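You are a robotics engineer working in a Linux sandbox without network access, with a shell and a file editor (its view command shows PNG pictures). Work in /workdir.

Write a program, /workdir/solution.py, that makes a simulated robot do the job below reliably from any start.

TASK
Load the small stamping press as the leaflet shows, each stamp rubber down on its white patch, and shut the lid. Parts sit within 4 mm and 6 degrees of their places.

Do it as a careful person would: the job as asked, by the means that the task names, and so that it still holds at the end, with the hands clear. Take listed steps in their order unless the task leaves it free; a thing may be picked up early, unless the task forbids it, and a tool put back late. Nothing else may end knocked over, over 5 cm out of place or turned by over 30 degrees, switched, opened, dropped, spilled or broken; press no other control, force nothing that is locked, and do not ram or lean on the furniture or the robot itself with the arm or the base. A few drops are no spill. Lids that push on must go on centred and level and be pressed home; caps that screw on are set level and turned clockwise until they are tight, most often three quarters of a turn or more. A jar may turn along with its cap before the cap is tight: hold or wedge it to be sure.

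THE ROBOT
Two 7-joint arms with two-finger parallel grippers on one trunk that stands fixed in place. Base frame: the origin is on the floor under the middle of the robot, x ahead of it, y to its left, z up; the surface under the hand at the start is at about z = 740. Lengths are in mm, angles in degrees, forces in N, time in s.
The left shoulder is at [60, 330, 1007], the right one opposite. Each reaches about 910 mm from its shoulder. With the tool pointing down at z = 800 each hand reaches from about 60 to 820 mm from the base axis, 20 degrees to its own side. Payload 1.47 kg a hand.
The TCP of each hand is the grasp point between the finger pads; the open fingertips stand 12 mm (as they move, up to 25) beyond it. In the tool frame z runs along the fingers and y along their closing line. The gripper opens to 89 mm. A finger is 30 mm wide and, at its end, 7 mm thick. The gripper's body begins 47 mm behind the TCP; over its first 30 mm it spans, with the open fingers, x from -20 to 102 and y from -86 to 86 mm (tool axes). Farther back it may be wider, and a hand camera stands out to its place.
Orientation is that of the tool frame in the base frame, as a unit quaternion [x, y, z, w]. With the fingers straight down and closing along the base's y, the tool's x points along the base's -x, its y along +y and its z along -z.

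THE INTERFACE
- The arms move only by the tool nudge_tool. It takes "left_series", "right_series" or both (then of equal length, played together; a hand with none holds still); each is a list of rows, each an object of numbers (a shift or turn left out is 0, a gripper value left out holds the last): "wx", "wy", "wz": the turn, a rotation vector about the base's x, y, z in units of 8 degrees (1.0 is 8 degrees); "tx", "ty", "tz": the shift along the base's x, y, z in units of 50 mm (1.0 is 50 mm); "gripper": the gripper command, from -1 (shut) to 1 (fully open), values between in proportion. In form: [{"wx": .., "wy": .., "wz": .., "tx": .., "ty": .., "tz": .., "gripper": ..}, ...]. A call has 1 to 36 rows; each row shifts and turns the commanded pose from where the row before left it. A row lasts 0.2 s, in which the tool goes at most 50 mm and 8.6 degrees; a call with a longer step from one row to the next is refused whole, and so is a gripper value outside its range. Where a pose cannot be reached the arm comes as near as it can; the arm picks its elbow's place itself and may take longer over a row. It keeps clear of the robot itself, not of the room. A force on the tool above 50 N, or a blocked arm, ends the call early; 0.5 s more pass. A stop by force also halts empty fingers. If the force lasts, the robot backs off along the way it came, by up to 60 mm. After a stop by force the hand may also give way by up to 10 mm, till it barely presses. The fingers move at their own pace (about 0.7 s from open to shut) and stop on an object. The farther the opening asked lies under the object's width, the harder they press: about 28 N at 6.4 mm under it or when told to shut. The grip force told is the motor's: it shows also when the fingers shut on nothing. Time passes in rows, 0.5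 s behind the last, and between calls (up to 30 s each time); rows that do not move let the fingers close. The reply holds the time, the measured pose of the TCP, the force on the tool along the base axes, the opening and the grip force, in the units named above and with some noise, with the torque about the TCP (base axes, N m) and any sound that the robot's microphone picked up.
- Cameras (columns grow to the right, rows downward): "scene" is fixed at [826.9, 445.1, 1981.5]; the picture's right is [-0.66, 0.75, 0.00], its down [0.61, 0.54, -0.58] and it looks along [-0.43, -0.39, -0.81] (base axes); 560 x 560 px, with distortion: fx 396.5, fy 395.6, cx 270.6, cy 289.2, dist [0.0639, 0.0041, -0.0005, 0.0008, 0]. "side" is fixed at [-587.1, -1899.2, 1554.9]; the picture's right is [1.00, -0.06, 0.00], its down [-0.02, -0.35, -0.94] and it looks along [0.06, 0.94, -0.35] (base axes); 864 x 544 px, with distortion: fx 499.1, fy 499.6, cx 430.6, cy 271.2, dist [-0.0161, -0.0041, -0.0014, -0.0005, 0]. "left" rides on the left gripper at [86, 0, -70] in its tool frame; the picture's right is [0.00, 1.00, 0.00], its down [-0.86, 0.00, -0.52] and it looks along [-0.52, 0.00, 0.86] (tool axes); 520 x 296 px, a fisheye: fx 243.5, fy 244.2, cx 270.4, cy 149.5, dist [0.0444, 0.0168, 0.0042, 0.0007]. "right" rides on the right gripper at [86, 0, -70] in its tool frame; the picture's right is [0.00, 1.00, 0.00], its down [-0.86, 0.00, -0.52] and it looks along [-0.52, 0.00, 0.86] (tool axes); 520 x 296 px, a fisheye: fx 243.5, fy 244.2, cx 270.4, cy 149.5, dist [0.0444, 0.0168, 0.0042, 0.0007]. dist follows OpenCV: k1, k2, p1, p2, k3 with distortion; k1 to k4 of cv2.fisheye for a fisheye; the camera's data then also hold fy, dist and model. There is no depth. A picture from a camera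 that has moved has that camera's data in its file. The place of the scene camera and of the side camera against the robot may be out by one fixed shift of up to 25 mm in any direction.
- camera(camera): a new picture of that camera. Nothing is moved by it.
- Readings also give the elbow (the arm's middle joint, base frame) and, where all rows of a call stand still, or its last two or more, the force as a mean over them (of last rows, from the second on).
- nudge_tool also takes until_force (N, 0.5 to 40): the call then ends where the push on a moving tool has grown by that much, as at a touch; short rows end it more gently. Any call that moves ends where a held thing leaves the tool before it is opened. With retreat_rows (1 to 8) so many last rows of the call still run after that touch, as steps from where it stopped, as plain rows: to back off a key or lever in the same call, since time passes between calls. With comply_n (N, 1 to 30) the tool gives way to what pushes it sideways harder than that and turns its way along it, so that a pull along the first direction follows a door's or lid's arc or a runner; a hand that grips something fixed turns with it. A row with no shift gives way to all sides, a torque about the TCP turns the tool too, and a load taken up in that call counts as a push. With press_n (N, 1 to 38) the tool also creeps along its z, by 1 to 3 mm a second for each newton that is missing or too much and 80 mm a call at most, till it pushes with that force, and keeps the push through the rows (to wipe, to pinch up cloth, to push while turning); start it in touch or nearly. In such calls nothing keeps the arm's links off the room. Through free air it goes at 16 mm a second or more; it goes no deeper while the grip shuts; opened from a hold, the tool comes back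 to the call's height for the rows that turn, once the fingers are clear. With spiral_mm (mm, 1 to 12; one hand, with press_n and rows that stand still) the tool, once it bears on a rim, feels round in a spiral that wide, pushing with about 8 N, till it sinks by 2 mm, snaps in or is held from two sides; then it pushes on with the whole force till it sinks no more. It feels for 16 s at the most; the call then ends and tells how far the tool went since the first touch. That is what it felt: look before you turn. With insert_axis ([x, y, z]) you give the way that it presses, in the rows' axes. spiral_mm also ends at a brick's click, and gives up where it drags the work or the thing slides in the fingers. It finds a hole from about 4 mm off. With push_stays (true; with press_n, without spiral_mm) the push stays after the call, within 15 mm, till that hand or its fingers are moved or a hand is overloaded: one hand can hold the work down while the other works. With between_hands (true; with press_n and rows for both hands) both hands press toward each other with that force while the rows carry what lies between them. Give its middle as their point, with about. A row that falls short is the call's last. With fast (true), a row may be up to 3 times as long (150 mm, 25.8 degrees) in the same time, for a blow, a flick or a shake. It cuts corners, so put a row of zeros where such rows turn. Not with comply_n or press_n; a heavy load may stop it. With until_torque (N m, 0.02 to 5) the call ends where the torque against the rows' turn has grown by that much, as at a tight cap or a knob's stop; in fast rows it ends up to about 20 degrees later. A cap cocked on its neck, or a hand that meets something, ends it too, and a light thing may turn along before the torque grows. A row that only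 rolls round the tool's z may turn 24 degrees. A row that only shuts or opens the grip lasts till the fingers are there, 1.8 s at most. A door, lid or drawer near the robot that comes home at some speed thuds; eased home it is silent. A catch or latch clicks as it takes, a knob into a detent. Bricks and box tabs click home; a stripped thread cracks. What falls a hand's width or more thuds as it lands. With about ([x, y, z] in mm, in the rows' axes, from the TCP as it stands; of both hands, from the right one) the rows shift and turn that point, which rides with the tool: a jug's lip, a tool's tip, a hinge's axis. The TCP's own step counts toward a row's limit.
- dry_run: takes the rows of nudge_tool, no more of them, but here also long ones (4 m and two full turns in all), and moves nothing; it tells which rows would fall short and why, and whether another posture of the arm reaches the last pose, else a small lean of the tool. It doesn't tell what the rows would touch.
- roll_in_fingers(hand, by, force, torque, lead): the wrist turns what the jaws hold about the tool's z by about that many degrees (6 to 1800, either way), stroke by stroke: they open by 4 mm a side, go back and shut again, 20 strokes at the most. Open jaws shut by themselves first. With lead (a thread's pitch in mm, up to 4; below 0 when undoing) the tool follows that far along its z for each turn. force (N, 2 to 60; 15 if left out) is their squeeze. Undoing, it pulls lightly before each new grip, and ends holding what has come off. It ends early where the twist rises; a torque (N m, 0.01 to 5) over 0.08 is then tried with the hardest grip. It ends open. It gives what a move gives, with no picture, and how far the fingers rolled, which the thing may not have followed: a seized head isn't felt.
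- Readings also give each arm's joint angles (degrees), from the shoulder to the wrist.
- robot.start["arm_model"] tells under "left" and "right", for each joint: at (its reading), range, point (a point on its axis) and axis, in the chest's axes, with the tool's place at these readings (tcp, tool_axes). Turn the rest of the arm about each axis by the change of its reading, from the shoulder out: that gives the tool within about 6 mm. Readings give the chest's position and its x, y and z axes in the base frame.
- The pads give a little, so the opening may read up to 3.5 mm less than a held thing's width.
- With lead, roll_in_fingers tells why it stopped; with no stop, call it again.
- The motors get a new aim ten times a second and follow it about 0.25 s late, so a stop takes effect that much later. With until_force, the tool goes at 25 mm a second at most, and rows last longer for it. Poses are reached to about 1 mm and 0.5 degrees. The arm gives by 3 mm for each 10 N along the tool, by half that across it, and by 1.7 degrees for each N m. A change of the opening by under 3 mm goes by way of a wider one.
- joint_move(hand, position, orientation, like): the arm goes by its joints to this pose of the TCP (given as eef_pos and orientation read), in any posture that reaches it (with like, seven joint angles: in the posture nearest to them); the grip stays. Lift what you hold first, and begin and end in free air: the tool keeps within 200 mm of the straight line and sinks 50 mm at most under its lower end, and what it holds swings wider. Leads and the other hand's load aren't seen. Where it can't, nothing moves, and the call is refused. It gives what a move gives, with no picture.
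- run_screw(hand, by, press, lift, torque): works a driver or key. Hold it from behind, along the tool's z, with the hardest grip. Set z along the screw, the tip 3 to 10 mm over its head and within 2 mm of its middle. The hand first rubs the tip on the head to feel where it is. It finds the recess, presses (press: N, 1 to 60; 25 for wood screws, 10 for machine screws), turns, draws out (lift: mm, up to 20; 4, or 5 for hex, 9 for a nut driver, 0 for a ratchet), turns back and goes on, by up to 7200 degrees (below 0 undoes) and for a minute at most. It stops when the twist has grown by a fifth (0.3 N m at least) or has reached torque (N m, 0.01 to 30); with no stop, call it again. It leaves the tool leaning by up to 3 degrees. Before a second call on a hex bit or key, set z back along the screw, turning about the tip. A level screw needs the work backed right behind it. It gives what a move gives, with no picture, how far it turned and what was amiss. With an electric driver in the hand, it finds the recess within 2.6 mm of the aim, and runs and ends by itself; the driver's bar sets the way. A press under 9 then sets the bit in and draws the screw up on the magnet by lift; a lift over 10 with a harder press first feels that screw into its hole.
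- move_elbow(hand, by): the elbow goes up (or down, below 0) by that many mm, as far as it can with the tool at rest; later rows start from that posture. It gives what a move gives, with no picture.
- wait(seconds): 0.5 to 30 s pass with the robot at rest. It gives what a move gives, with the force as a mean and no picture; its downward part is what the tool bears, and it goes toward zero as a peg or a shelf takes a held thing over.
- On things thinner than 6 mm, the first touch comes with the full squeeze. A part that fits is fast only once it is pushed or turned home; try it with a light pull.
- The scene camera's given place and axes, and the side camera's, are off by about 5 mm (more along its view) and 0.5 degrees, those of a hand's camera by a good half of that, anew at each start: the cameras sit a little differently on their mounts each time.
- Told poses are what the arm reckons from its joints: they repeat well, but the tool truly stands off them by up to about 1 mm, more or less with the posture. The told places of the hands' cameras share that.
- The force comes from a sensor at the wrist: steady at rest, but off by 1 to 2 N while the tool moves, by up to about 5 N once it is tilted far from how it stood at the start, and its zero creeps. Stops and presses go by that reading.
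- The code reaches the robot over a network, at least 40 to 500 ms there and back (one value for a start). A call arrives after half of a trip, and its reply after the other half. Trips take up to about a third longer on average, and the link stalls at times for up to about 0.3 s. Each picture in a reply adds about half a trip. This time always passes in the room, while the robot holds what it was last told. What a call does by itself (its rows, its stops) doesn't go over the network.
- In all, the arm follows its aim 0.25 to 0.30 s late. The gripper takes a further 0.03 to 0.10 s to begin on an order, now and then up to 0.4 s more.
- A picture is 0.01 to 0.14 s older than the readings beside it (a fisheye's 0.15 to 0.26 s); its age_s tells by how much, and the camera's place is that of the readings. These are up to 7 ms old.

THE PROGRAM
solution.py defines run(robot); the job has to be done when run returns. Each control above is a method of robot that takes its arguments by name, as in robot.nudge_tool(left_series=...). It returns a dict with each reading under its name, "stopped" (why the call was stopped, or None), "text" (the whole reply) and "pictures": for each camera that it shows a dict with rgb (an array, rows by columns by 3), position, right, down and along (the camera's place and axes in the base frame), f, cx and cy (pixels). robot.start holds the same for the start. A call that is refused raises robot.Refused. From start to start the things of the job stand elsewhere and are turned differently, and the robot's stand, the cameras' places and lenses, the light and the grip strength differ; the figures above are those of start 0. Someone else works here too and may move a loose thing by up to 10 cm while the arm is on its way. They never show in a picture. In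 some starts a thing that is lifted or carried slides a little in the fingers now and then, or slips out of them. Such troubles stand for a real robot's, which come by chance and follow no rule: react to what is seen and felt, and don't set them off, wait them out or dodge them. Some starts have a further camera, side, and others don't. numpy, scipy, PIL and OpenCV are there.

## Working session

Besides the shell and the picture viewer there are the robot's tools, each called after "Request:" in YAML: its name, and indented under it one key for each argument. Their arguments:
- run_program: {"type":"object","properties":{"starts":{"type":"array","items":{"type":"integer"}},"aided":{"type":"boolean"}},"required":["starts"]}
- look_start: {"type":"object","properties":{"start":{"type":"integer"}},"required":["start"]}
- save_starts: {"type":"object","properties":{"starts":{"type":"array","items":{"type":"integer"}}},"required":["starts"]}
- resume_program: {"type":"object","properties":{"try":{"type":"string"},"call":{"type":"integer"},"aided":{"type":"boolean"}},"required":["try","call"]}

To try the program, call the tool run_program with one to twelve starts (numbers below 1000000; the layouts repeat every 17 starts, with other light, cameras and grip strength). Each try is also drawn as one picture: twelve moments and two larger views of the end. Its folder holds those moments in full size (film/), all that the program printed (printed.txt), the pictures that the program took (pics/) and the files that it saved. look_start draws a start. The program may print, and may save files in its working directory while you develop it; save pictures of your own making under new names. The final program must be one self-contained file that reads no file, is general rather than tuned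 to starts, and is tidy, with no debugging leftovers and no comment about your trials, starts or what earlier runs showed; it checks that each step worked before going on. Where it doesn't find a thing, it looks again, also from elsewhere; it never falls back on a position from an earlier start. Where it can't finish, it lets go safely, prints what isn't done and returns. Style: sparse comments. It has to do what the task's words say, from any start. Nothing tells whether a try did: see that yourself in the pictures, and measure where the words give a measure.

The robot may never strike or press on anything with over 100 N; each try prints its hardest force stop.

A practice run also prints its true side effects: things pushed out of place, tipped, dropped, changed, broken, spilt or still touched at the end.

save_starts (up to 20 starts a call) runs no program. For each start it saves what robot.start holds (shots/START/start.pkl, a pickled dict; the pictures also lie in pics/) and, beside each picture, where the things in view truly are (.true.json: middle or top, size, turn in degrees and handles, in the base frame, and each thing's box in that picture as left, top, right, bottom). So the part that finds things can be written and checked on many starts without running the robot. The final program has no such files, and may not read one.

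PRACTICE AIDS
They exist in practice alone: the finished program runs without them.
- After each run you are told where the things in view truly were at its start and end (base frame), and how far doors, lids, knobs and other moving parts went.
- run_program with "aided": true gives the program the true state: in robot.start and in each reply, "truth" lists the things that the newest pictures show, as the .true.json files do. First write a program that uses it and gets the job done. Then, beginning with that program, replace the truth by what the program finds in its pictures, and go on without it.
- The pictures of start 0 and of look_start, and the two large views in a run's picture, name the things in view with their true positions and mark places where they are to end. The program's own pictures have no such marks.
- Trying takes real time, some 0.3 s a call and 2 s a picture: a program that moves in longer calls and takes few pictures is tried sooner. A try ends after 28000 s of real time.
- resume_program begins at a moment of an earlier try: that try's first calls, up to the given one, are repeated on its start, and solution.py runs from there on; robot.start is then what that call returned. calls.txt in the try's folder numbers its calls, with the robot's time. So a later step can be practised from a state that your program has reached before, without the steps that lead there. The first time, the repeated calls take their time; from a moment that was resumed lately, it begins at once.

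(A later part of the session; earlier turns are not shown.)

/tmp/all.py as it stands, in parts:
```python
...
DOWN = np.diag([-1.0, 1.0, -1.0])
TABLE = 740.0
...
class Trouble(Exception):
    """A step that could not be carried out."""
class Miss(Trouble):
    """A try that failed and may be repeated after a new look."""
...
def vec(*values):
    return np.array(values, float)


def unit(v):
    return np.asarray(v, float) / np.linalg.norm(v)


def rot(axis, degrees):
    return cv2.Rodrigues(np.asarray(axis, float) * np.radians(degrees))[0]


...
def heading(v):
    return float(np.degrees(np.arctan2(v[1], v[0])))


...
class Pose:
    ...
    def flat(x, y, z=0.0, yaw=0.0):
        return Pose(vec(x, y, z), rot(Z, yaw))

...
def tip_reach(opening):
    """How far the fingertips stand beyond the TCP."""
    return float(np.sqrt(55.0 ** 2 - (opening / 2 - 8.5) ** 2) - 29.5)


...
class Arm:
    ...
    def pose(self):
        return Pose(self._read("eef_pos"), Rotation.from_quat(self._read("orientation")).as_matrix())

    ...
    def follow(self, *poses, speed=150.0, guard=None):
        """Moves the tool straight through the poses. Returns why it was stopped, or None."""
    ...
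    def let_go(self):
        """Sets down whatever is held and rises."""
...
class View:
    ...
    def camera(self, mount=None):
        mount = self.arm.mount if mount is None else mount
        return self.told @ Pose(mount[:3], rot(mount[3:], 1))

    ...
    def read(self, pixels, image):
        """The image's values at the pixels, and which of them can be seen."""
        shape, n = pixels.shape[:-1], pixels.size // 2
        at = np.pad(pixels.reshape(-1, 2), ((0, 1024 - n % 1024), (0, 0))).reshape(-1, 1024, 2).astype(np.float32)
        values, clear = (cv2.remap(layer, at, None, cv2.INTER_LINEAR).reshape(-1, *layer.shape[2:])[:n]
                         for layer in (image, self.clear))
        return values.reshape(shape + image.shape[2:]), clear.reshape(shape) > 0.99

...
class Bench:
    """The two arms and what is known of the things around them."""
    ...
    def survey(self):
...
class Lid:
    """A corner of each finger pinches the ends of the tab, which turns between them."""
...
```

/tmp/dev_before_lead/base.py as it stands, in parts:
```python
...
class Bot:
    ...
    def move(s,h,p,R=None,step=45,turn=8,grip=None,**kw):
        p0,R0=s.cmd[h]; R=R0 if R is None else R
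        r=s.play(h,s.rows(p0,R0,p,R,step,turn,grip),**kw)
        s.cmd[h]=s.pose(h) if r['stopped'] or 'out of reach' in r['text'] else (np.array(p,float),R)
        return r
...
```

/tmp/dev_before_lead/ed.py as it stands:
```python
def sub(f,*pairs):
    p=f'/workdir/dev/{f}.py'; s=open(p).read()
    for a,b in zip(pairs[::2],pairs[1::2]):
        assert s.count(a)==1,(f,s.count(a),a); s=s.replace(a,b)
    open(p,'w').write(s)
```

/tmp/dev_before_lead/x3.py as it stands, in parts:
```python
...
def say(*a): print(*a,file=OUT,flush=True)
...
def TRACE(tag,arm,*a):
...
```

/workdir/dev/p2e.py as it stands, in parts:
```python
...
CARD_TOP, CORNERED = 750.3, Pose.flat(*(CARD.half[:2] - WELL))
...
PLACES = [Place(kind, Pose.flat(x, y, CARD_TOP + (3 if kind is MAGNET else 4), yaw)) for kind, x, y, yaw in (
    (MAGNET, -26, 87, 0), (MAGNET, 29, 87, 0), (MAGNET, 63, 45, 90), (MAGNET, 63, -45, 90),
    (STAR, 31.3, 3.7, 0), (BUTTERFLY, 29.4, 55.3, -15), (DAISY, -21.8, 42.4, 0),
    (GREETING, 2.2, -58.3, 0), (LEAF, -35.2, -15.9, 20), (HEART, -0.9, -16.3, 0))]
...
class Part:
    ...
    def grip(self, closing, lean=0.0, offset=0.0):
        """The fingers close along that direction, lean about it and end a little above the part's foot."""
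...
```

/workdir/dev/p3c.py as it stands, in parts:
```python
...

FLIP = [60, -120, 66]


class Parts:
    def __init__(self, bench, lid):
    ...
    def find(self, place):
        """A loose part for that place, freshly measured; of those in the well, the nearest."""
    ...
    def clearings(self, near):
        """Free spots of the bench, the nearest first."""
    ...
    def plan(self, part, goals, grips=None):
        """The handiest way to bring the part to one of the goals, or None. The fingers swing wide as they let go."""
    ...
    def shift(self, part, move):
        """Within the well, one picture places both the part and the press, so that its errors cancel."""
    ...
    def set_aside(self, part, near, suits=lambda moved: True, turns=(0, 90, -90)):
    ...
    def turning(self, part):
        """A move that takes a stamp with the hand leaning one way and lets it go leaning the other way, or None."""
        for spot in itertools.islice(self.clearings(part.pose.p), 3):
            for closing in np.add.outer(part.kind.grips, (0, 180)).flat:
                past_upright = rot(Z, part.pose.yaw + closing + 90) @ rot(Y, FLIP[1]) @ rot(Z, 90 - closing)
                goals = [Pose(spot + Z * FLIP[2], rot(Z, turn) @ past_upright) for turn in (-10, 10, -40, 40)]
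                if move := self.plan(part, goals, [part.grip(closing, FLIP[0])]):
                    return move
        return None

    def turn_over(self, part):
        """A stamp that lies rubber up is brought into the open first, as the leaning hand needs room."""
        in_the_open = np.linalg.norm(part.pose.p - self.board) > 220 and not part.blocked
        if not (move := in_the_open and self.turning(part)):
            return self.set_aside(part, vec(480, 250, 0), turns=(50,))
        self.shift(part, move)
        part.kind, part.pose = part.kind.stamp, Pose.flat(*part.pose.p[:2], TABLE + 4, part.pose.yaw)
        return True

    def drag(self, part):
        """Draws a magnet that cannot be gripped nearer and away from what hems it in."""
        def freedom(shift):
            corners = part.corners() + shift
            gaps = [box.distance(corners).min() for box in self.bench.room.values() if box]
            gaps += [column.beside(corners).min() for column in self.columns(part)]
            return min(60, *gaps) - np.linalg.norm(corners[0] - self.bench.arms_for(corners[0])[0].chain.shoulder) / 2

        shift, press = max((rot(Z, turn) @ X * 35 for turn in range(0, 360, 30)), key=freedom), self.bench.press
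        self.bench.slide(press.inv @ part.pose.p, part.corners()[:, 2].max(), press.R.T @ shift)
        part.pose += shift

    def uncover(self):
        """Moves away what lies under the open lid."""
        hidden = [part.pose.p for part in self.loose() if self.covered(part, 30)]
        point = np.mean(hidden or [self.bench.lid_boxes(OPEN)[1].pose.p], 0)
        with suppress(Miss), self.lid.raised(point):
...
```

```bash
cd /workdir && cat dev/p1.py
```

```text
"""Loads the small stamping press as its leaflet shows and shuts the lid.

Lengths are in mm and angles in degrees. The press frame has its origin in the middle of the well,
x toward the hinge and the red dot at (-x, -y); heights are always those of the base frame.
"""
import itertools
from contextlib import contextmanager, suppress
from dataclasses import dataclass
from functools import cache, cached_property

import cv2
import numpy as np
from scipy import ndimage
from scipy.optimize import least_squares
from scipy.spatial import ConvexHull
from scipy.spatial.transform import Rotation

X, Y, Z = np.eye(3)
DOWN = np.diag([-1.0, 1.0, -1.0])
TABLE = 740.0
CAMERA_AT, WRIST = np.array([86.0, 0.0, -70.0]), np.array([0.0, 0.0, -247.0])


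class Trouble(Exception):
    """A step that could not be carried out."""


class Miss(Trouble):
    """A try that failed and may be repeated after a new look."""


# ---------------------------------------------------------------- geometry

def vec(*values):
    return np.array(values, float)


def unit(v):
    return np.asarray(v, float) / np.linalg.norm(v)


def rot(axis, degrees):
    return cv2.Rodrigues(np.asarray(axis, float) * np.radians(degrees))[0]


def turn_of(R):
    return np.degrees(Rotation.from_matrix(R).as_rotvec())


def wrap(angle, period=360.0):
    return (angle + period / 2) % period - period / 2


def heading(v):
    return float(np.degrees(np.arctan2(v[1], v[0])))


def cos(degrees):
    return np.cos(np.radians(degrees))


def sin(degrees):
    return np.sin(np.radians(degrees))


@dataclass
class Pose:
    p: np.ndarray
    R: np.ndarray

    @staticmethod
    def flat(x, y, z=0.0, yaw=0.0):
        return Pose(vec(x, y, z), rot(Z, yaw))

    def __matmul__(self, other):
        if isinstance(other, Pose):
            return Pose(self.p + self.R @ other.p, self.R @ other.R)
        return np.asarray(other, float) @ self.R.T + self.p

    def __add__(self, shift):
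        return Pose(self.p + shift, self.R)

    @property
    def inv(self):
        return Pose(-self.R.T @ self.p, self.R.T)

    @property
    def yaw(self):
        return heading(self.R[:, 0])

    def toward(self, other, share):
        turn = turn_of(other.R @ self.R.T)
        return Pose(self.p + share * (other.p - self.p), rot(turn, share) @ self.R)

    def gap(self, other):
        """Horizontal distance and turn about the vertical from here to the other pose."""
        return float(np.linalg.norm((other.p - self.p)[:2])), float(wrap(other.yaw - self.yaw))


@dataclass
class Box:
    pose: Pose
    half: tuple

    def distance(self, points):
        d = np.abs(self.pose.inv @ points) - self.half
        return np.linalg.norm(np.maximum(d, 0), axis=-1) + np.minimum(d.max(-1), 0)

    def corners(self):
        return self.pose @ (np.array(list(itertools.product((-1, 1), repeat=3))) * self.half)

    @cached_property
    def top(self):
        return self.corners()[:, 2].max()


# ---------------------------------------------------------------- the arms

def tip_reach(opening):
    """How far the fingertips stand beyond the TCP."""
    return float(np.sqrt(55.0 ** 2 - (opening / 2 - 8.5) ** 2) - 29.5)


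def hand_spheres(opening):
    knuckle = [(0, s * (44 + 0.38 * opening), -42 - 0.25 * opening, 10) for s in (-1, 1)]
    return np.array(knuckle + [(0, -25, -72, 30), (0, 25, -72, 30), (0, -14, -120, 38), (0, 14, -120, 38),
                               (-42, 0, -100, 24), (0, 0, -175, 46), (0, 0, -235, 50), (88, 0, -82, 22)], float)


def finger_spheres(opening):
    return np.array([(x, s * (opening / 2 + 5), z, 9) for x in (-8, 8) for s in (-1, 1)
                     for z in (-12, tip_reach(opening) - 8)], float)


def rows_between(a, b, count):
    step = np.r_[(b.p - a.p) / 50, turn_of(b.R @ a.R.T) / 8] / count
    return [dict(zip(("tx", "ty", "tz", "wx", "wy", "wz"), step.tolist()))] * count


def emptied(reply):
    """Whether the call was stopped because something left the fingers, which may be told a call late."""
    return "left the tool" in (reply["stopped"] or "")


class Chain:
    """Kinematics of one arm."""

    def __init__(self, model, chest):
        self.at = np.array(model["at"])
        self.range = np.array(model["range"])
        self.points = chest @ np.array(model["point"])
        self.axes = np.array([unit(chest.R @ a) for a in model["axis"]])
        self.tool = chest @ Pose(np.array(model["tcp"]),
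                                 Rotation.from_matrix(np.array(model["tool_axes"]).T).as_matrix())
        self.shoulder = self.points[0]

    def forward(self, q):
        R, t, points, axes = np.eye(3), np.zeros(3), np.empty((7, 3)), np.empty((7, 3))
        for i, turn in enumerate(self.axes * np.radians(q - self.at)[:, None]):
            points[i], axes[i] = R @ self.points[i] + t, R @ self.axes[i]
            R = R @ cv2.Rodrigues(turn)[0]
            t = points[i] - R @ self.points[i]
        return Pose(t, R) @ self.tool, points, axes

    def inverse(self, goal, q, fixed=None):
        q = np.array(q, float)
        for _ in range(30):
            tool, points, axes = self.forward(q)
            error = np.r_[(goal.p - tool.p) / 300, cv2.Rodrigues(goal.R @ tool.R.T)[0].ravel()]
            if np.abs(error).max() < 2e-3:
                return q
            J = np.r_[np.cross(axes, tool.p - points).T / 300, axes.T]
            if fixed is not None:
                J[:, fixed] = 0
            error *= min(1.0, 0.5 / np.linalg.norm(error))
            q += np.degrees(J.T @ np.linalg.solve(J @ J.T + 2e-3 * np.eye(6), error))
        return None

    def postures(self, goal):
        """Joint angles that reach the goal, the elbow highest first."""
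        wrist = goal @ WRIST - self.shoulder
        if np.linalg.norm(wrist) > 725:
            return
        sense = np.sign(self.axes[0, 2])
        q = vec(sense * heading(wrist), np.linalg.norm(wrist) / 7 - 58, 0, 195 - np.linalg.norm(wrist) / 5, 0, 70, 0)
        tool, _, axes = self.forward(q)
        q[6] = turn_of(goal.R @ tool.R.T) @ axes[6]
        middle = self.inverse(goal, q, fixed=2)
        last = {s: q if middle is None else middle for s in (-1, 0, 1)}
        for swivel in (0, 20, -20, 40, -40, 60, -60, 80, -80):
            seed = last[np.sign(swivel)].copy()
            seed[0] -= (swivel - seed[2]) * cos(seed[1])
            seed[2] = swivel
            found = self.inverse(goal, seed, fixed=2)
            if found is not None:
                last[np.sign(swivel)] = found
                yield np.r_[found[:6], wrap(found[6])]

    def slack(self, q):
        """Degrees to the nearest joint limit or to the stretched elbow."""
        return float(min((q - self.range[:, 0]).min(), (self.range[:, 1] - q).min(), q[3] - 32))

    def spheres(self, q, hand):
        """The elbow's housing stands out along its axis, and the forearm's own axis passes the elbow by."""
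        tool, points, axes = self.forward(q)
        shoulder, elbow, wrist = points[[0, 3, 5]]
        bend = wrist + 0.65 * axes[4] * ((elbow - wrist) @ axes[4])
        upper = [np.r_[shoulder + s * (elbow - shoulder), 72] for s in (0.3, 0.65, 1.0)]
        fore = [np.r_[elbow + s * (wrist - elbow), 62] for s in (0.25, 0.5, 0.75, 1.0)]
        housing = [np.r_[middle + side * out * axes[3], radius] for side in (-1, 1)
                   for middle, out, radius in ((elbow, 52, 55), ((elbow + bend) / 2, 40, 50), (bend, 15, 48))]
        return np.r_[upper, fore, housing, np.c_[tool @ hand[:, :3], hand[:, 3]]]


class Arm:
    def __init__(self, robot, side, state, room):
        self.robot, self.side, self.state, self.room = robot, side, state, room
        chest = Pose(np.array(state["chest position"]), np.array(state["chest axes"]).T)
        self.chain = Chain(state["arm_model"][side], chest)
        self.aim = self.pose
        self.mount, self.gain = np.zeros(6), np.ones(3)
        self.other = None
        self.settled, self.parked, self.busy, self.loaded = True, False, False, False
        self.rest = Pose(vec(260, 390 if side == "left" else -390, 1080), rot(Z, 180) @ DOWN)
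        self.rest_q = next(self.chain.postures(self.rest))

    def _read(self, name):
        return np.array(self.state[f"{self.side}_{name}"], float)

    @property
    def pose(self):
        return Pose(self._read("eef_pos"), Rotation.from_quat(self._read("orientation")).as_matrix())

    @property
    def q(self):
        return self._read("joint angles")

    @property
    def force(self):
        return self._read("ft_force")

    @property
    def opening(self):
        return float(self._read("opening"))

    def _call(self, control, **arguments):
        reply = getattr(self.robot, control)(**arguments)
        self.state.update(reply)
        return reply

    # planning

    def body(self, q=None):
        return self.chain.spheres(self.q if q is None else q, hand_spheres(self.opening))

    def room_for(self, q, hand, beside):
        """The arm's distances from the spheres beside it, from the table and from each thing of the room."""
        own = self.chain.spheres(q, hand)
        apart = np.linalg.norm(own[:, None, :3] - beside[:, :3], axis=2) - own[:, 3:] - beside[:, 3]
        return vec(apart.min() - 10, (own[:, 2] - own[:, 3]).min() - TABLE,
                   *((box.distance(own[:, :3]) - own[:, 3]).min() for box in self.room.values() if box))

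    def plan(self, poses, opening, beside=None):
        """The best first posture for following the poses, as (cost, first joint angles, last ones), or None."""
        if max(np.linalg.norm(pose @ WRIST - self.chain.shoulder) for pose in poses) > 725:
            return None
        if beside is None:
            beside = self.other.body(None if self.other.busy else self.other.rest_q)
        path = [poses[0]]
        for a, b in zip(poses, poses[1:]):
            n = int(max(np.linalg.norm(b.p - a.p) / 80, np.linalg.norm(turn_of(b.R @ a.R.T)) / 40)) + 1
            path += [a.toward(b, (i + 1) / n) for i in range(n)]
        hand, best = hand_spheres(opening), None
        for box in filter(None, self.room.values()):
            spheres = np.r_[hand, finger_spheres(opening) - (0, 0, 0, 5)] if box.top > TABLE + 40 else hand
            if (box.distance(np.array([pose @ spheres[:, :3] for pose in path])) - spheres[:, 3]).min() < 5:
                return None
        for first in self.chain.postures(poses[0]):
            q, slack, room = first, 90.0, 90.0
            for pose in path:
                q = self.chain.inverse(pose, q)
                if q is None:
                    break
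                slack, room = min(slack, self.chain.slack(q)), min(room, *self.room_for(q, hand, beside))
                if slack < 4 or room < 5:
                    break
            else:
                cost = abs(first[2]) / 40 + max(0, 22 - slack) / 5 + max(0, 25 - room) / 10
                if best is None or cost < best[0]:
                    best = cost, first, q
            if best is not None and best[0] <= abs(first[2]) / 40 + 0.5:
                break
        return best

    def _way_is_free(self, way, hand):
        def lowest(q):
            spheres = self.chain.spheres(q, hand)
            return (spheres[:, 2] - spheres[:, 3]).min()

        beside, ends = self.other.body(), (way[0], way[-1])
        least = np.min([self.room_for(q, hand, beside) - 2 for q in ends], 0).clip(max=15)
        for a, b in zip(way, way[1:]):
            floor = min(TABLE + 45, lowest(a) - 2, lowest(b) - 2)
            for share in np.linspace(0, 1, int(np.abs(b - a).max() / 6) + 3)[1:]:
                q = a + share * (b - a)
                if lowest(q) < floor or (self.room_for(q, hand, beside) < least).any():
                    return False
        return True

    def _raised(self, q, rise):
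        tool = self.chain.forward(q)[0]
        out = (tool.p - self.chain.shoulder) * (1, 1, 0)
        raised = self.chain.inverse(tool + (Z * rise - unit(out) * 0.6 * rise * (np.linalg.norm(out) > 480)), q)
        return raised if raised is not None and self.chain.slack(raised) > 1 else None

    def _ways(self, q):
        """Lists of postures to pass through on the way to q, the simplest first."""
        for rises in sorted(itertools.product((0, 50, 120, 200), repeat=2), key=sum):
            vias = [self._raised(end, rise) for end, rise in zip((self.q, q), rises) if rise]
            if all(via is not None for via in vias):
                yield vias
        lifts = [via for via in (self._raised(end, 50) for end in (self.q, q)) if via is not None]
        noise = np.random.default_rng(0)
        for i in range(120):
            via = self.q + noise.uniform(0.2, 0.8) * (q - self.q) + noise.normal(0, 10 + i / 4, 7)
            if self.chain.slack(via) > 8:
                yield [via]
                yield lifts[:1] + [via] + lifts[1:]

    # moving

    def travel(self, goal, q, load=()):
        """Goes through free air to the goal, in the posture q. The load is given as spheres in the tool frame."""
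        if goal is not self.rest and not self.other.busy:
            self.other.park()
        hand = np.vstack([hand_spheres(self.opening), finger_spheres(self.opening), *load])
        for vias in self._ways(q):
            if self._way_is_free([self.q] + vias + [q], hand):
                try:
                    for via in vias:
                        self._joint_move(self.chain.forward(via)[0], via)
                    self._joint_move(goal, q)
                    return
                except self.robot.Refused:
                    continue
        raise Trouble(f"the {self.side} arm finds no free way")

    def park(self):
        if not self.parked:
            self.travel(self.rest, self.rest_q)
            self.parked = True

    def _joint_move(self, goal, q):
        for _ in range(2):
            reply = self._call("joint_move", hand=self.side, position=goal.p.tolist(),
                               orientation=Rotation.from_matrix(goal.R).as_quat().tolist(), like=q.tolist())
            if not emptied(reply):
                break
        self.aim, self.settled, self.parked = self.pose if reply["stopped"] else goal, False, False
        if reply["stopped"]:
            raise Trouble(f"the {self.side} arm was stopped on its way: {reply['stopped']}")

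    def reach(self, *choices):
        """Goes to the first of the poses that can be reached and opens the fingers out of the camera's way."""
        for goal in choices:
            plan = self.plan([goal], 89)
            if plan is not None:
                self.travel(goal, plan[1])
                if self.opening < 85:
                    self.grip(89)
                return True
        return False

    def follow(self, *poses, speed=150.0, guard=None):
        """Moves the tool straight through the poses. Returns why it was stopped, or None."""
        rows = []
        for a, b in zip((self.aim,) + poses, poses):
            count = max(np.linalg.norm(b.p - a.p) / (0.2 * speed), np.linalg.norm(turn_of(b.R @ a.R.T)) / 8)
            rows += rows_between(a, b, int(count) + 1)
        extra = {} if guard is None else {"until_force": guard}
        self.settled = self.parked = False
        for i in range(0, len(rows), 36):
            reply = self._call("nudge_tool", **{f"{self.side}_series": rows[i:i + 36]}, **extra)
            if reply["stopped"]:
                self.aim = self.pose
                if emptied(reply) and not self.loaded and len(poses) == 1:
                    return self.follow(*poses, speed=speed, guard=guard)
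                return reply["stopped"]
        self.aim = poses[-1] if np.linalg.norm(poses[-1].p - self.pose.p) < 4 else self.pose
        return None

    def wipe(self, goal, force):
        """Keeps pressing down with that force on the way to the goal."""
        count = min(int(np.abs(self.aim.gap(goal)).max() / 1.5) + 1, 24)
        rows = rows_between(self.aim, self.aim, 8) + rows_between(self.aim, goal, count) + rows_between(goal, goal, 4)
        self._call("nudge_tool", **{f"{self.side}_series": rows}, press_n=force, insert_axis=[0, 0, -1])
        self.aim = self.pose

    def trim(self, goal, within=0.5):
        """Takes out what the last move left over."""
        for _ in range(3):
            now = self.pose
            turn = goal.R @ now.R.T
            if np.linalg.norm(goal.p - now.p) < within and np.linalg.norm(turn_of(turn)) < 0.3:
                break
            self.follow(Pose(self.aim.p + 0.8 * (goal.p - now.p), rot(turn_of(turn), 0.8) @ self.aim.R), speed=30)
            self.aim = goal

    def touch(self, shift, speed=6.0, force=2.0):
        """Feels its way along the shift. Returns how far it got before a touch, or None."""
        start = self.aim
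        return (self.pose.p - start.p) @ unit(shift) if self.follow(start + shift, speed=speed, guard=force) else None

    def grip(self, opening):
        self._call("nudge_tool", **{f"{self.side}_series": [{"gripper": float(np.clip(opening / 44.5 - 1, -1, 1))}]})
        return self.opening

    def let_go(self):
        """Sets down whatever is held and rises."""
        if self.loaded:
            self.touch(Z * (TABLE - self.aim.p[2]), speed=25, force=3)
            self.grip(self.opening + 8)
        self.loaded = self.busy = False
        if self.aim.p[2] < TABLE + 150:
            self.follow(self.aim + Z * 60, speed=25, guard=8)

    def look(self):
        if not self.settled:
            self._call("wait", seconds=0.5)
            self.settled = True
        picture = self._call("camera", camera=self.side)["pictures"][self.side]
        return View(picture, self, self.pose, self.opening)


# ---------------------------------------------------------------- pictures

class View:
    """One picture of a hand camera, placed with the arm's measured camera mount."""

    def __init__(self, picture, arm, tool, opening):
        self.rgb = np.ascontiguousarray(picture["rgb"]).astype(np.float32)
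        self.arm, self.tool, self.opening = arm, tool, opening
        axes = np.array([picture["right"], picture["down"], picture["along"]], float).T
        self.told = Pose(tool @ CAMERA_AT, Rotation.from_matrix(axes).as_matrix())
        self.focal = vec(picture["f"], picture.get("fy", picture["f"]))
        self.centre = vec(picture["cx"], picture["cy"])
        self.dist = np.array(picture["dist"], float)

    def camera(self, mount=None):
        mount = self.arm.mount if mount is None else mount
        return self.told @ Pose(mount[:3], rot(mount[3:], 1))

    def project(self, points, mount=None):
        q = self.camera(mount).inv @ points
        r = np.hypot(q[..., 0], q[..., 1]) + 1e-9
        t = np.minimum(np.arctan2(r, q[..., 2]), 1.5)
        return q[..., :2] * (t * np.polyval(np.r_[self.dist[::-1], 1], t * t) / r)[..., None] * self.focal + self.centre
```

```bash
cd /workdir && cat dev/p3.py dev/p3b.py
```

```text
# ---------------------------------------------------------------- the bench and the press

def camera_pose(eye, yaw, pitch):
    """The tool pose whose camera stands at the eye and looks down, toward yaw; pitch turns it further down."""
    R = rot(Z, yaw) @ rot(Y, pitch) @ DOWN
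    return Pose(np.asarray(eye, float) - R @ CAMERA_AT, R)


def outward(arm, point, lean):
    """A turn that leans a hand over the point back toward its shoulder."""
    return rot(rot(Z, heading(point - arm.chain.shoulder)) @ Y, -lean)


def overlooks(arm, point, turn, height):
    away = heading(point - arm.chain.shoulder)
    eye = np.r_[point[:2], RIM + height] - rot(Z, away + turn) @ X * 0.3 * height
    return [camera_pose(eye + Z * rise - rot(Z, away) @ X * back, away + turn, 10)
            for rise in (0, 55) for back in (0, 40, 80, 120, 160)]


class Bench:
    """The two arms and what is known of the things around them."""

    def __init__(self, robot):
        state, self.room = dict(robot.start), {}
        self.left, self.right = (Arm(robot, side, state, self.room) for side in ("left", "right"))
        self.left.other, self.right.other = self.right, self.left
        self.press, self.card, self.lid_angle = None, None, OPEN
        self.overview, self.placed = [], {}

    def arms_for(self, point):
        """The free arms, the handier one first."""
        return sorted((arm for arm in (self.left, self.right) if not arm.busy),
                      key=lambda arm: np.linalg.norm(point - arm.chain.shoulder) + 150 * arm.parked)

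    def survey(self):
        views = [self.left.look(), self.right.look()]
        for view in views:
            view.arm.gain = measure_cast(view)
        self.room.update(wall=find_wall(views), leaflet=find_leaflet(views))
        self.room["holder"] = Box(Pose.flat(500, -400, 820), (400, 300, 80))
        try:
            self.left.park()
        except Trouble:
            self.right.park()
        for x, y, yaw in ((600, -170, -90), (600, -370, -90), (600, -600, 90), (580, 150, 90), (560, 400, -90)):
            arm = self.left if y > 0 else self.right
            if arm.reach(*(camera_pose((x - back, y, 1110 - y / 20), yaw, 12) for back in (0, 40, 80))):
                self.overview.append(arm.look())
        views += self.overview
        self.room["leaflet"] = find_leaflet(views)
        if self.room["leaflet"] is None:
            raise Trouble("the leaflet is not to be seen")
        self.set_press(find_press(views))
        self.calibrate(self.left)
        self.calibrate(self.right)
        self.room["tray"] = find_tray([view for view in views if view.arm is self.left])

    def set_press(self, pose):
        if pose is None:
            raise Trouble("the press is not to be seen")
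        before, self.press = self.press, Pose.flat(*pose.p[:2], 0, pose.yaw)
        for part in self.placed.values():
            part.pose = self.press @ before.inv @ part.pose
        self.room["press"] = Box(self.press @ Pose.flat(5, 0, 745), (97, 116, 20))
        self.room["lid"] = self.lid_boxes(self.lid_angle)[0]

    def lid_frame(self, angle):
        return self.press @ Pose(HINGE, rot(Y, angle))

    def lid_boxes(self, angle):
        """The lid's plate and its tab."""
        frame = self.lid_frame(angle)
        return Box(frame @ Pose.flat(-93, 0, 2), (94, 115, 2.5)), Box(frame @ Pose.flat(*TAB), TAB_HALF)

    def calibrate(self, arm):
        """Finds how the hand's camera sits from pictures of the press taken all round."""
        for _ in range(3):
            views = [arm.look() for turn, height in ((55, 200), (140, 270), (220, 200), (305, 270))
                     if arm.reach(*overlooks(arm, self.press.p, turn, height))]
            pose, arm.mount = find_press(views), np.zeros(6)
            if pose is not None and len(views) > 2:
                pose, share = fit_marks(views, Pose.flat(*pose.p[:2], 0, pose.yaw), press_marks,
                                        (20, 20, 0, 0, 0, 5), (12, 8, 4, 2, 2), calibrate=True)
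                self.set_press(pose)
                if share > 0.8:
                    return
        raise Trouble(f"the {arm.side} camera gets no steady view of the press")

    def print_marks(self, view, card, reach):
        """The stamps that are in their places and the white patches that are still free."""
        found = []
        for place in PLACES:
            part = self.placed.get(place)
            if place.kind is not MAGNET:
                where = (self.press @ self.card).inv @ part.pose if part else place.pose
                marks = place.kind.marks if part else place.kind.patch_marks
                found += [(where @ points, *rest) for points, *rest in marks(view, card @ where, reach)]
        return found

    def all_marks(self, view, press, reach):
        inside = self.print_marks(view, press @ self.card, reach) if self.card else []
        return press_marks(view, press, reach) + [(self.card @ points, *rest) for points, *rest in inside]

    def track_press(self, view, by_card=True):
        """Updates the press's pose and the camera's height from one picture; tells whether it could."""
        for fresh, marks in itertools.product((False, True), [self.all_marks] * by_card + [press_marks]):
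            pose = find_press([view]) if fresh else self.press
            if pose is not None:
                pose, share = fit_marks([view], Pose.flat(*pose.p[:2], 0, pose.yaw), marks,
                                        (10, 10, 1.5, 0, 0, 4), (10, 6, 3, 2) if fresh else (6, 3, 2))
                TRACE("track", view.arm, fresh, share, *self.press.gap(pose))
                if share > (0.7 if fresh else 0.45 + 0.05 * self.press.gap(pose)[0]):
                    view.told += -Z * pose.p[2]
                    self.set_press(pose)
                    return True
        return False

    def look_over(self, point, turn, height):
        for arm in self.arms_for(point):
            if arm.reach(*overlooks(arm, point, turn, height)):
                return arm.look()
        return None

    def press_views(self, by_card=True):
        for turn, height in ((180, 220), (100, 200), (260, 240), (140, 340), (20, 300), (220, 180), (60, 180)):
            view = self.look_over(self.press.p, turn, height)
            if view is not None and self.track_press(view, by_card):
                yield view

    def see_press(self):
        for view in self.press_views():
            return view
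        raise Trouble("the press is not to be seen")

    def see_card(self):
        """Measures the card in the press by its white patches and its stamps. Returns the view."""
        for view in self.press_views(by_card=False):
            for shift in sorted(itertools.product(range(-20, 61, 10), repeat=2), key=np.linalg.norm):
                pose, share = fit_marks([view], self.press @ (CORNERED + vec(*shift, 0)), self.print_marks,
                                        (10, 10, 0, 0, 0, 6), (10, 6, 3, 2))
                if share > 0.55:
                    self.card = self.press.inv @ pose
                    TRACE("see card", view.arm, self.card.p - CORNERED.p, self.card.yaw, share)
                    return view
        raise Trouble("the card's print is not to be seen in the press")

    def rest_finger(self, point, height, opening=0):
        """Sets the fingertips down on a point in the press frame. Returns the arm and the height that it felt."""
        point = self.press @ vec(*point[:2], height)
        for sideways, lean, arm, turn in itertools.product((0, 90), (0, 20, 35, 50), self.arms_for(point), (180, 0)):
            R = outward(arm, point, lean) @ rot(Z, heading(point - arm.chain.shoulder) + turn + sideways) @ DOWN
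            tool = Pose(point - R @ lowest_corner(R, opening), R)
            plan = arm.plan([tool + Z * 40, tool], opening)
            if plan and plan[0] < 3:
                arm.grip(opening)
                arm.travel(tool + Z * 40, plan[1])
                if not arm.follow(tool + Z * 12, speed=20, guard=2):
                    arm.touch(-Z * 18, speed=5)
                return arm, height + arm.pose.p[2] - tool.p[2]
        raise Trouble("the fingertips find no way there")

    def feel(self, point, height):
        arm, felt = self.rest_finger(point, height)
        arm.follow(arm.aim + Z * 40)
        TRACE("feel", arm, point, felt - height)
        return felt - height

    def slide(self, point, height, shift, turn=0.0, opening=0):
        """Draws what lies there along under the fingertips."""
        arm, _ = self.rest_finger(point, height, opening)
        tip, R = lowest_corner(arm.aim.R, opening), rot(Z, turn) @ arm.aim.R
        arm.wipe(Pose(arm.aim @ tip + self.press.R @ shift - R @ tip, R), 4.5)
        TRACE("slide", arm, shift, arm.force)
        arm.follow(arm.aim + Z * 40)

    def corner_card(self, within=1.2):
        """A card on the rim is first drawn to the middle, and one that lies askew is straightened on one wall."""
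        for attempt in range(8):
            view, card = self.see_card(), self.card
            distance, turn = card.gap(CORNERED)
            TRACE("card", self.right, card.p, card.yaw)
            if distance < within + 0.2 * attempt and abs(turn) < 1 + 0.1 * attempt:
                return view
            on_rim = not self.placed and (np.abs(Box(card, CARD.half).corners()[:, :2]) > WELL + 2.5).any()
            shift = -card.p if on_rim else np.minimum(CORNERED.p - card.p, -0.3) * (1, abs(turn) < 2.5, 0)
            beyond = 4 if on_rim else 6 + min(abs(turn), 8)
            self.slide(card.p, CARD_TOP, shift + unit(shift) * beyond, turn, 50)
        raise Trouble("the card does not stay in the corner")


# ---------------------------------------------------------------- the sheets

ENTRY, ROLL = vec(20, 14, 0), 6.0


class Sheets:
    def __init__(self, bench):
        self.bench, self.arm, self.room = bench, bench.right, bench.room
        self.standing, self.holder = [PAD, GRID, CARD], Pose.flat(600, -320, SLOT, 90)
        for sheet in self.standing:
            if self.spot([view for view in bench.overview if view.arm is self.arm], sheet):
                break

    def load(self, sheet):
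        """A sheet that slips and is not back in its holder is looked for on the press."""
        pose = self.see(sheet)
        if pose is None:
            raise Trouble(f"{sheet.name} is not to be seen in its holder")
        for attempt in range(4):
            box = self.room.pop(sheet)
            try:
                self.lay(sheet, *self.take(sheet, pose))
                break
            except Miss:
                TRACE("miss", self.arm, str(sys.exc_info()[1]))
                if attempt == 3:
                    raise
            self.room[sheet] = box
            pose = self.see(sheet)
            if pose is None:
                del self.room[sheet]
                break
        self.standing.remove(sheet)
        if sheet is CARD:
            self.bench.corner_card()
        else:
            self.seat(sheet)

    def spot(self, views, sheet):
        """One sheet tells where the holder and the other sheets stand."""
        pose = find_sheet(views, sheet, views[1].camera().p) if len(views) > 2 else None
        if pose is not None:
            front = pose.R[:, 2] * np.sign(pose.R[1, 2])
            self.holder = Pose.flat(*(pose.p - front * sheet.slot)[:2], SLOT, heading(front))
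            self.room["holder"] = Box(self.holder + Z * 10, (58, 108, 17))
            for other in self.standing:
                middle = self.holder @ Pose.flat(other.slot, 0, other.half[0])
                self.room[other] = Box(middle, np.add(other.half[::-1], 2))
        return pose

    def see(self, sheet):
        """Looks at the sheet's upper edge from the front, from above and from behind."""
        asides = [(0, 250), (80, 230), (-80, 230), (160, 250), (-160, 250), (0, 210)]
        aside, height = 0, 190
        for _ in range(10):
            top, front = self.holder @ vec(sheet.slot + aside, 0, 2 * sheet.half[0]), self.holder.R[:, 0]
            views = [self.arm.look() for ahead in (0.55, 0.0, -0.45)
                     if self.arm.reach(*(camera_pose(top + (front * ahead + Z) * (height - back / 4) - X * back,
                                                     heading(-front * sense), 20 - 36 * ahead * sense)
                                         for sense in (1, -1) for back in (0, 40, 80, 120)))]
            pose = self.spot(views, sheet)
            if pose is not None and np.linalg.norm((pose.p - top)[:2]) < 25:
                return pose
            if pose is None and not asides:
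                break
            aside, height = asides.pop(0) if pose is None else (0, 190)
        return None

    def leaning(self, sheet, turn, angle, offset, roll=0.0):
        """The sheet with its lowest corner that far from a corner of the well, raised by the angle about its foot."""
        corner = Pose(np.r_[-WELL, sheet.rest] + offset, rot(X, roll) @ rot(Y, -angle))
        return self.bench.press @ Pose.flat(0, 0, 0, turn) @ corner @ Pose.flat(*sheet.half)

    def ladder(self, sheet, turn, lean, grip, offset):
        """Tool poses that let the sheet's upper edge down on the lower one of the opened fingers."""
        first = self.leaning(sheet, turn, lean, offset)
        up, across = first.R[:, 0], first.R[:, 2]
        above = (sheet.rest + 2 if sheet is CARD else RIM + 2 if turn else LID_TOP + 1) + 7 * cos(lean) + 8 * sin(lean)
        last = np.degrees(np.arcsin((above - sheet.rest) / (2 * sheet.half[0])))
        poses = []
        for share in np.linspace(0, 1, 6):
            angle = lean - 10 + share * (last - lean + 10)
            edge = self.leaning(sheet, turn, angle, offset) @ (sheet.half[0], grip.p[1], -sheet.half[2])
            poses.append(Pose(edge + up * (tip_reach(50) - 24 + 16 * share) + across * 25, (first @ grip).R))
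        away = poses[-1] + unit(up * (1, 1, 0)) * 16
        return poses + [away, away + Z * 40]

    def plan(self, sheet, pose):
        """Where the reach is short, the sheet is held off its middle or drawn nearer along its slot as it rises."""
        options, nearer = [], pose.R[:, 1] * -np.sign(pose.R[0, 1])
        rise = max([2 * other.half[0] for other in self.standing if other is not sheet] + [45]) + 20
        for aside, back in itertools.product((0, 25, -25, 50, -50), (0, 90)):
            for sense in (1, -1):
                grip = Pose(vec(sheet.half[0] + tip_reach(0) - 26, aside, 0), np.c_[sense * Y, -sense * Z, -X])
                take = [pose @ grip + shift for shift in (Z * 45, 0, Z * 45, Z * rise + nearer * back)]
                taking = self.arm.plan(take, 24)
                for turn, lean in itertools.product((0,) if sheet is CARD else (0, 180), (50, 60, 70, 78, 86)):
                    lay = [self.leaning(sheet, turn, lean, ENTRY + Z * 60, ROLL) @ grip,
                           self.leaning(sheet, turn, lean, 0) @ grip]
                    laying = taking and self.arm.plan(lay + self.ladder(sheet, turn, lean, grip, 0), 50)
                    if laying:
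                        cost = taking[0] + laying[0] + turn / 60 + (lean - 50) / 10 + 2 * (lean > 80)
                        options.append((cost, grip, take, taking[1], turn, lean, laying[1]))
            if options:
                return min(options, key=lambda option: option[0])[1:]
        raise Trouble(f"{sheet.name} cannot be brought to the press")

    def take(self, sheet, pose):
        """Draws the sheet out of its holder and brings it over the press."""
        arm = self.arm
        grip, (above, on, *out), take_q, turn, lean, lay_q = self.plan(sheet, pose)
        arm.grip(24)
        arm.travel(above, take_q)
        arm.trim(above)
        stop = arm.follow(on, speed=25, guard=3)
        if not stop:
            arm.trim(on)
            arm.grip(0)
        TRACE("pinch", arm, stop)
        if stop or arm.opening < sheet.half[2] or arm.follow(on + Z * 30, speed=25, guard=10):
            arm.grip(24)
            arm.follow(above + Z * 20, speed=25)
            raise Miss(f"the fingers got no hold of {sheet.name}")
        arm.follow(*out, speed=100)
        arm.loaded = arm.opening > sheet.half[2]
        TRACE("out", arm)
        if arm.loaded:
            load = [np.r_[grip.inv @ (vec(x, y, 0) * sheet.half), 10]
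                    for x in np.linspace(-1, 1, 5) for y in np.linspace(-1, 1, 7)]
            arm.travel(self.leaning(sheet, turn, lean, ENTRY + Z * 60, ROLL) @ grip, lay_q, load)
            self.bench.track_press(arm.look())
            TRACE("hover", arm)
        self.hold_check(sheet)
        return grip, turn, lean

    def hold_check(self, sheet):
        if self.arm.opening <= sheet.half[2]:
            self.arm.loaded = False
            self.arm.let_go()
            raise Miss(f"{sheet.name} slipped from the fingers")

    def lay(self, sheet, grip, turn, lean):
        """Feels for the well's side, floor and end with the sheet's foot, then lets it down.
        A thin sheet may give way in the fingers unfelt; the picture's measures hold then."""
        def tool(shift=0.0, roll=0.0):
            return self.leaning(sheet, turn, lean, offset + Z * shift, roll) @ grip

        arm, well = self.arm, self.bench.press.R @ rot(Z, turn)
        offset = ENTRY + Z * (RIM - 7 - sheet.rest)
        arm.follow(tool(28, ROLL), speed=60)
        arm.trim(tool(28, ROLL))
        self.hold_check(sheet)
        calm = arm.force
        if arm.follow(tool(0, ROLL), speed=8, guard=2):
            grip += X * (arm.pose.p[2] - tool(-offset[2], ROLL).p[2]) / sin(lean)
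            TRACE("slid", arm, grip.p)
            arm.follow(tool(0, ROLL), speed=10)
        self.hold_check(sheet)
        side = arm.touch(well @ -Y * 2 * ENTRY[1], speed=3, force=1.5)
        TRACE("side", arm, side)
        offset[1] -= 0 if side is None else side - 1.2
        arm.follow(tool(), speed=8, guard=4)
        for _ in range(3):
            pushed = (arm.force - calm) @ well[:, 1]
            TRACE("pushed", arm, pushed)
            if abs(pushed) > 1:
                offset[1] += 0.7 * np.sign(pushed)
                arm.follow(tool(), speed=10)
        depth = arm.touch(-Z * (offset[2] + 10), speed=4, force=3)
        self.hold_check(sheet)
        TRACE("floor", arm, depth and depth - offset[2])
        offset[2] -= (offset[2] if depth is None else depth) - 1.5
        arm.follow(tool(), speed=10)
        run = arm.touch(well @ -X * 23, speed=3, force=1.5)
        offset -= (23 if run is None else run - 0.5, 0, 1)
        arm.follow(tool(), speed=10)
        arm.grip(50)
        arm.loaded = False
        *rungs, away, up = self.ladder(sheet, turn, lean, grip, offset * (0, 1, 0))
        if not arm.follow(*rungs, speed=25, guard=4):
            arm.touch(well @ -X * (2 + 2 * sheet.half[2]), speed=3, force=1.5)
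            TRACE("ladder", arm, run)
            arm.follow(away, up, speed=25, guard=4)
        TRACE("ladder", arm)
        arm.let_go()

    def square_up(self, sheet):
        """Draws a sheet that lies on the rim over the well. Tells whether it saw one."""
        views = [self.bench.look_over(self.bench.press.p, turn, 250) for turn in (180, 100, 260)]
        pose = find_fallen([view for view in views if view], sheet, self.bench.press)
        TRACE("fallen", self.arm, pose and (pose.p, pose.yaw, pose.R[2]))
        if pose is not None:
            point = pose.p * (0.5, 0.5, 1)
            self.bench.slide(point, point[2] + sheet.half[2], (pose.inv @ point - point) * (1, 1, 0), -pose.yaw, 50)
        return pose is not None

    def seat(self, sheet):
        """Works the sheet down into the well, by sight and by feel in turn."""
        top = sheet.rest + 2 * sheet.half[2]
        for attempt in range(10):
            view = self.bench.see_press()
            dark, seen = view.sample(self.bench.press @ plane((0, 0), WELL - 15, 4, top), 1 - lit_grey(view))
            proud = self.bench.feel(vec(0, 0), top)
            if proud < -3.3 if sheet is PAD else dark[seen].mean() > 0.5:
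                raise Trouble(f"{sheet.name} is not in the well")
            if proud < 2.5:
                return
            if proud < 0.7 * (RIM - sheet.rest) or attempt % 2 or not self.square_up(sheet):
                high = max((X, -X, Y, -Y), key=lambda side: self.bench.feel(side[:2] * (WELL - 25), top))
                self.bench.slide(high[:2] * (WELL - 25), top, -20 * high)
        raise Trouble(f"{sheet.name} does not lie flat in the well")


# ---------------------------------------------------------------- the lid

class Lid:
    """A corner of each finger pinches the ends of the tab, which turns between them."""

    def __init__(self, bench):
        self.bench, self.arm, self.side, self.lean = bench, None, 1, 45

    def tool(self, angle):
        share = np.clip((120 - angle) / (120 - RAISED), 0, 1)
        lean, ahead = 45 + share * (self.lean - 45), self.bench.press.R @ X * self.side
        x, z = cos(lean) * ahead + sin(lean) * Z, sin(lean) * ahead - cos(lean) * Z
        pinch = self.bench.lid_frame(angle) @ (TAB - 2.5 * X)
        return Pose(pinch + 11.5 * x - (tip_reach(48) - 3.5) * z, np.c_[x, np.cross(z, x), z])

    def arc(self, start, end):
        return [self.tool(angle) for angle in np.linspace(start, end, int(abs(end - start) / 5) + 2)[1:]]

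    def angle_in(self, view):
        """Open, shut or None, by where the tab shows."""
        for angle in (0.0, OPEN):
            values, seen = view.sample(self.bench.lid_frame(angle) @ (TAB + plane((0, 0), (2, 18), 2, 0)), teal(view))
            TRACE("tab", view.arm, angle, float(seen.mean()), float((values * seen).mean()))
            if (values * seen).mean() > 0.4:
                return angle
        return None

    def see(self):
        nearer = (self.bench.look_over(self.bench.lid_frame(OPEN) @ TAB, turn, 240) for turn in (180, 0, 90))
        for view in itertools.chain(self.bench.press_views(), filter(None, nearer)):
            angle = self.angle_in(view)
            if angle is not None:
                self.set(angle)
                return angle
        raise Trouble("the lid's tab is not to be seen")

    def set(self, angle):
        self.bench.lid_angle = angle
        self.bench.set_press(self.bench.press)

    def take(self, end, leans=(45,), hindrance=lambda arm, q: 0):
        """Takes hold of the tab in the way that suits a swing to that angle best."""
        start, options = self.bench.lid_angle, []
        for arm, self.side, self.lean in itertools.product((self.bench.left, self.bench.right), (1, -1), leans):
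            if self.side < 0 or self.lean > 0:
                plan = arm.plan([self.tool(start) + Z * 50, self.tool(start)] + self.arc(start, end)[::-4][::-1], 62)
                if plan:
                    options.append((plan[0] + hindrance(arm, plan[2]), plan[1], arm, self.side, self.lean))
        if not options:
            raise Trouble("the lid is out of reach")
        _, q, self.arm, self.side, self.lean = min(options, key=lambda option: option[0])
        self.arm.grip(62)
        self.arm.travel(self.tool(start) + Z * 50, q)
        self.bench.track_press(self.arm.look())
        self.arm.follow(self.tool(start) + Z * 25, speed=60)
        self.arm.trim(self.tool(start) + Z * 25)
        self.arm.follow(self.tool(start), speed=10, guard=3)
        TRACE("tab", self.arm, self.side, self.lean, self.arm.pose.p - self.tool(start).p)
        if np.linalg.norm(self.arm.pose.p - self.tool(start).p) > 3 or self.arm.grip(45) < 46.2:
            self.release()
            raise Miss("the fingers got no hold of the lid's tab")

    def sweep(self, start, end):
        """Slows down near either end. Returns why it was stopped, or None."""
        first, last = np.clip((start, end), 6, OPEN - 6)
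        stop = (self.arm.follow(*self.arc(start, first), speed=20, guard=10)
                or self.arm.follow(*self.arc(first, last), speed=60))
        for guard in () if stop else (3, 5, 8):
            self.arm.follow(self.tool(end + 2 * np.sign(end - last)), speed=5, guard=guard)
            if self.arm.pose.p[2] < self.tool(end).p[2] + 1 or end == RAISED:
                break
        TRACE("swing", self.arm, end, stop, self.arm.pose.p - self.tool(end).p)
        self.set(end)
        return stop

    def swing(self, end):
        """A lid that is stopped on its way is laid down again, so that it does not fall."""
        start = self.bench.lid_angle
        stop = self.sweep(start, end)
        if stop and self.arm.opening >= 46.2:
            reached = min(np.linspace(start, end, 90), key=lambda angle: self.tool(angle).gap(self.arm.pose)[0])
            self.sweep(reached, OPEN if start else 0.0)
        if stop or self.arm.opening < 46.2:
            self.release()
            raise Miss("the lid did not follow")

    def release(self):
        self.arm.grip(62)
        self.arm.follow(self.arm.aim + Z * 60, speed=60)
        self.arm.busy = False

    def turn_to(self, end):
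        for _ in range(4):
            if self.see() == end:
                return
            with suppress(Miss):
                self.take(end)
                self.swing(end)
                self.release()
        if self.see() != end:
            raise Trouble("the lid does not turn")

    @contextmanager
    def raised(self, point):
        """Holds the lid up so that the other hand can work around the point."""
        def hindrance(arm, q):
            other = arm.other
            tools = [Pose(np.r_[point[:2], 790], outward(other, point, lean) @ rot(Z, turn) @ DOWN)
                     for lean in (0, 20) for turn in range(0, 360, 90)]
            return sum(other.plan([tool, tool + Z * 60], 89, arm.body(q) + (0, 0, 0, 30)) is None for tool in tools)

        self.turn_to(OPEN)
        self.take(RAISED, (45, 15, -25), hindrance)
        self.swing(RAISED)
        self.arm.busy = True
        try:
            yield
        finally:
            self.arm.other.let_go()
            self.arm.other.park()
            with suppress(Miss):
                self.swing(OPEN)
                self.release()
            self.turn_to(OPEN)
```

```bash
cd /workdir && cat dev/ed.py && cp -r dev /tmp/dev_before_sweep && python3 - <<'EOF'
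exec(open('dev/ed.py').read())
sub('p3c', '''FLIP = [60, -120, 66]


''', '')
sub('p3c', '''        """A move that takes a stamp with the hand leaning one way and lets it go leaning the other way, or None."""
        for spot in itertools.islice(self.clearings(part.pose.p), 3):
            for closing in np.add.outer(part.kind.grips, (0, 180)).flat:
                past_upright = rot(Z, part.pose.yaw + closing + 90) @ rot(Y, FLIP[1]) @ rot(Z, 90 - closing)
                goals = [Pose(spot + Z * FLIP[2], rot(Z, turn) @ past_upright) for turn in (-10, 10, -40, 40)]
                if move := self.plan(part, goals, [part.grip(closing, FLIP[0])]):
                    return move
        return None

    def turn_over(self, part):
        """A stamp that lies rubber up is brought into the open first, as the leaning hand needs room."""
        in_the_open = np.linalg.norm(part.pose.p - self.board) > 220 and not part.blocked
        if not (move := in_the_open and self.turning(part)):
            return self.set_aside(part, vec(480, 250, 0), turns=(50,))
        self.shift(part, move)
        part.kind, part.pose = part.kind.stamp, Pose.flat(*part.pose.p[:2], TABLE + 4, part.pose.yaw)
        return True
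''', '''        """A move that takes a stamp with the hand leaning one way and lets it go leaning the other way, or None."""
        for spot in itertools.islice(self.clearings(part.pose.p), 3):
            for closing in np.add.outer(part.kind.grips, (0, 180)).flat:
                past_upright = rot(Z, part.pose.yaw + closing + 90) @ rot(Y, 110) @ rot(Z, 90 - closing)
                goals = [Pose(spot + Z * 37, rot(Z, turn) @ past_upright) for turn in (-10, 10, -40, 40)]
                if move := self.plan(part, goals, [part.grip(closing, -42)]):
                    return move
        return None

    @staticmethod
    def brush(arm, point, way):
        """Passes the upright fingertips over the point, which lays down a stamp that has come to stand on its edge."""
        closing = arm.aim.R[:, 1]
        start = Pose(point - 33 * way + Z * (tip_reach(10) + 10), rot(Z, heading(closing) - 90) @ DOWN)
        if arm.plan([start + Z * 60, start, start + 50 * way], 10):
            arm.grip(10)
            arm.follow(start + Z * 60)
            if not arm.follow(start, speed=25, guard=3):
                arm.follow(start + 50 * way, speed=25, guard=3)
            TRACE("brush", arm, arm.pose.p - start.p)
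            arm.follow(arm.aim + Z * 60)

    def turn_over(self, part):
        """A stamp that lies rubber up is brought into the open first, as the leaning hand needs room."""
        in_the_open = np.linalg.norm(part.pose.p - self.board) > 220 and not part.blocked
        if not (move := in_the_open and self.turning(part)):
            return self.set_aside(part, vec(480, 250, 0), turns=(50, -70, 140))
        self.shift(part, move)
        way = unit(part.pose.R[:, 2] * (1, 1, 0))
        part.kind, part.pose = part.kind.stamp, Pose.flat(*part.pose.p[:2], TABLE + 4, part.pose.yaw)
        self.brush(move.arm, part.pose.p, way)
        part.pose += 15 * way
        return True
''')
sub('p3b', 'raise Trouble("the lid is out of reach")', 'raise Miss("the lid is out of reach")')
EOF
cat > dev/x_flip.py <<'EOF'

import time
def _run(robot):
    b=Bench(robot); TRACE('start',b); b.survey(); b.card=CORNERED; P=Parts(b,Lid(b))
    rng=np.random.default_rng(int(abs(b.left.chain.at).sum()*10+b.press.p[0]*100)); res=[]
    def true(kind):
        t=[t for t in robot.camera(camera='scene')['truth'] if kind.name.split()[1]+' rubber' in t['name']]
        return t[0] if t else None
    brush=Parts.brush; mid=[None]
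    def traced(arm,point,way):
        t=true(kind); mid[0]=t and t['tilt']; say('  LANDED',t and (t['tilt'],round((t['centre']-point)@way),round((t['centre']-point)@np.cross(Z,way)))); brush(arm,point,way)
    Parts.brush=staticmethod(traced)
    for k in list(rng.permutation([0,1,5])[:2])+[rng.choice([2,3,4])]:
        place=PLACES[4+k]; kind=place.kind; n=0
        for _ in range(3*NF):
            try:
                part=P.find(place); t=true(kind)
                say('  FOUND',kind.name,part.upturned,part.pose.p,round(part.pose.yaw),'true',t and (t['centre'],t['yaw'],t['tilt']))
                if n==NF: break
                before=t and t['tilt']; was=part.upturned
                if not was: part.kind.stamp=kind.sides[1]
                k0=part.kind; t0=time.time(); P.turn_over(part)
                if part.kind is not k0:
                    n+=1; t=true(kind); res.append(f"{kind.name[4:6]}:{before}>{mid[0]}>{t and t['tilt']}"); say('  FLIP',res[-1],t and np.round(t['centre']-part.pose.p))
                else: say('  ASIDE',round(time.time()-t0))
            except Miss as e: say('  MISS',e)
            except Trouble as e: say('  TROUBLE',e); res.append('T'); b.left.let_go(); b.right.let_go(); break
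    print(*res); robot.start['truth']=None
NF=2
EOF
sh mk.sh dev/x3.py dev/x_flip.py
```

```text
def sub(f,*pairs):
    p=f'/workdir/dev/{f}.py'; s=open(p).read()
    for a,b in zip(pairs[::2],pairs[1::2]):
        assert s.count(a)==1,(f,s.count(a),a); s=s.replace(a,b)
    open(p,'w').write(s)
```

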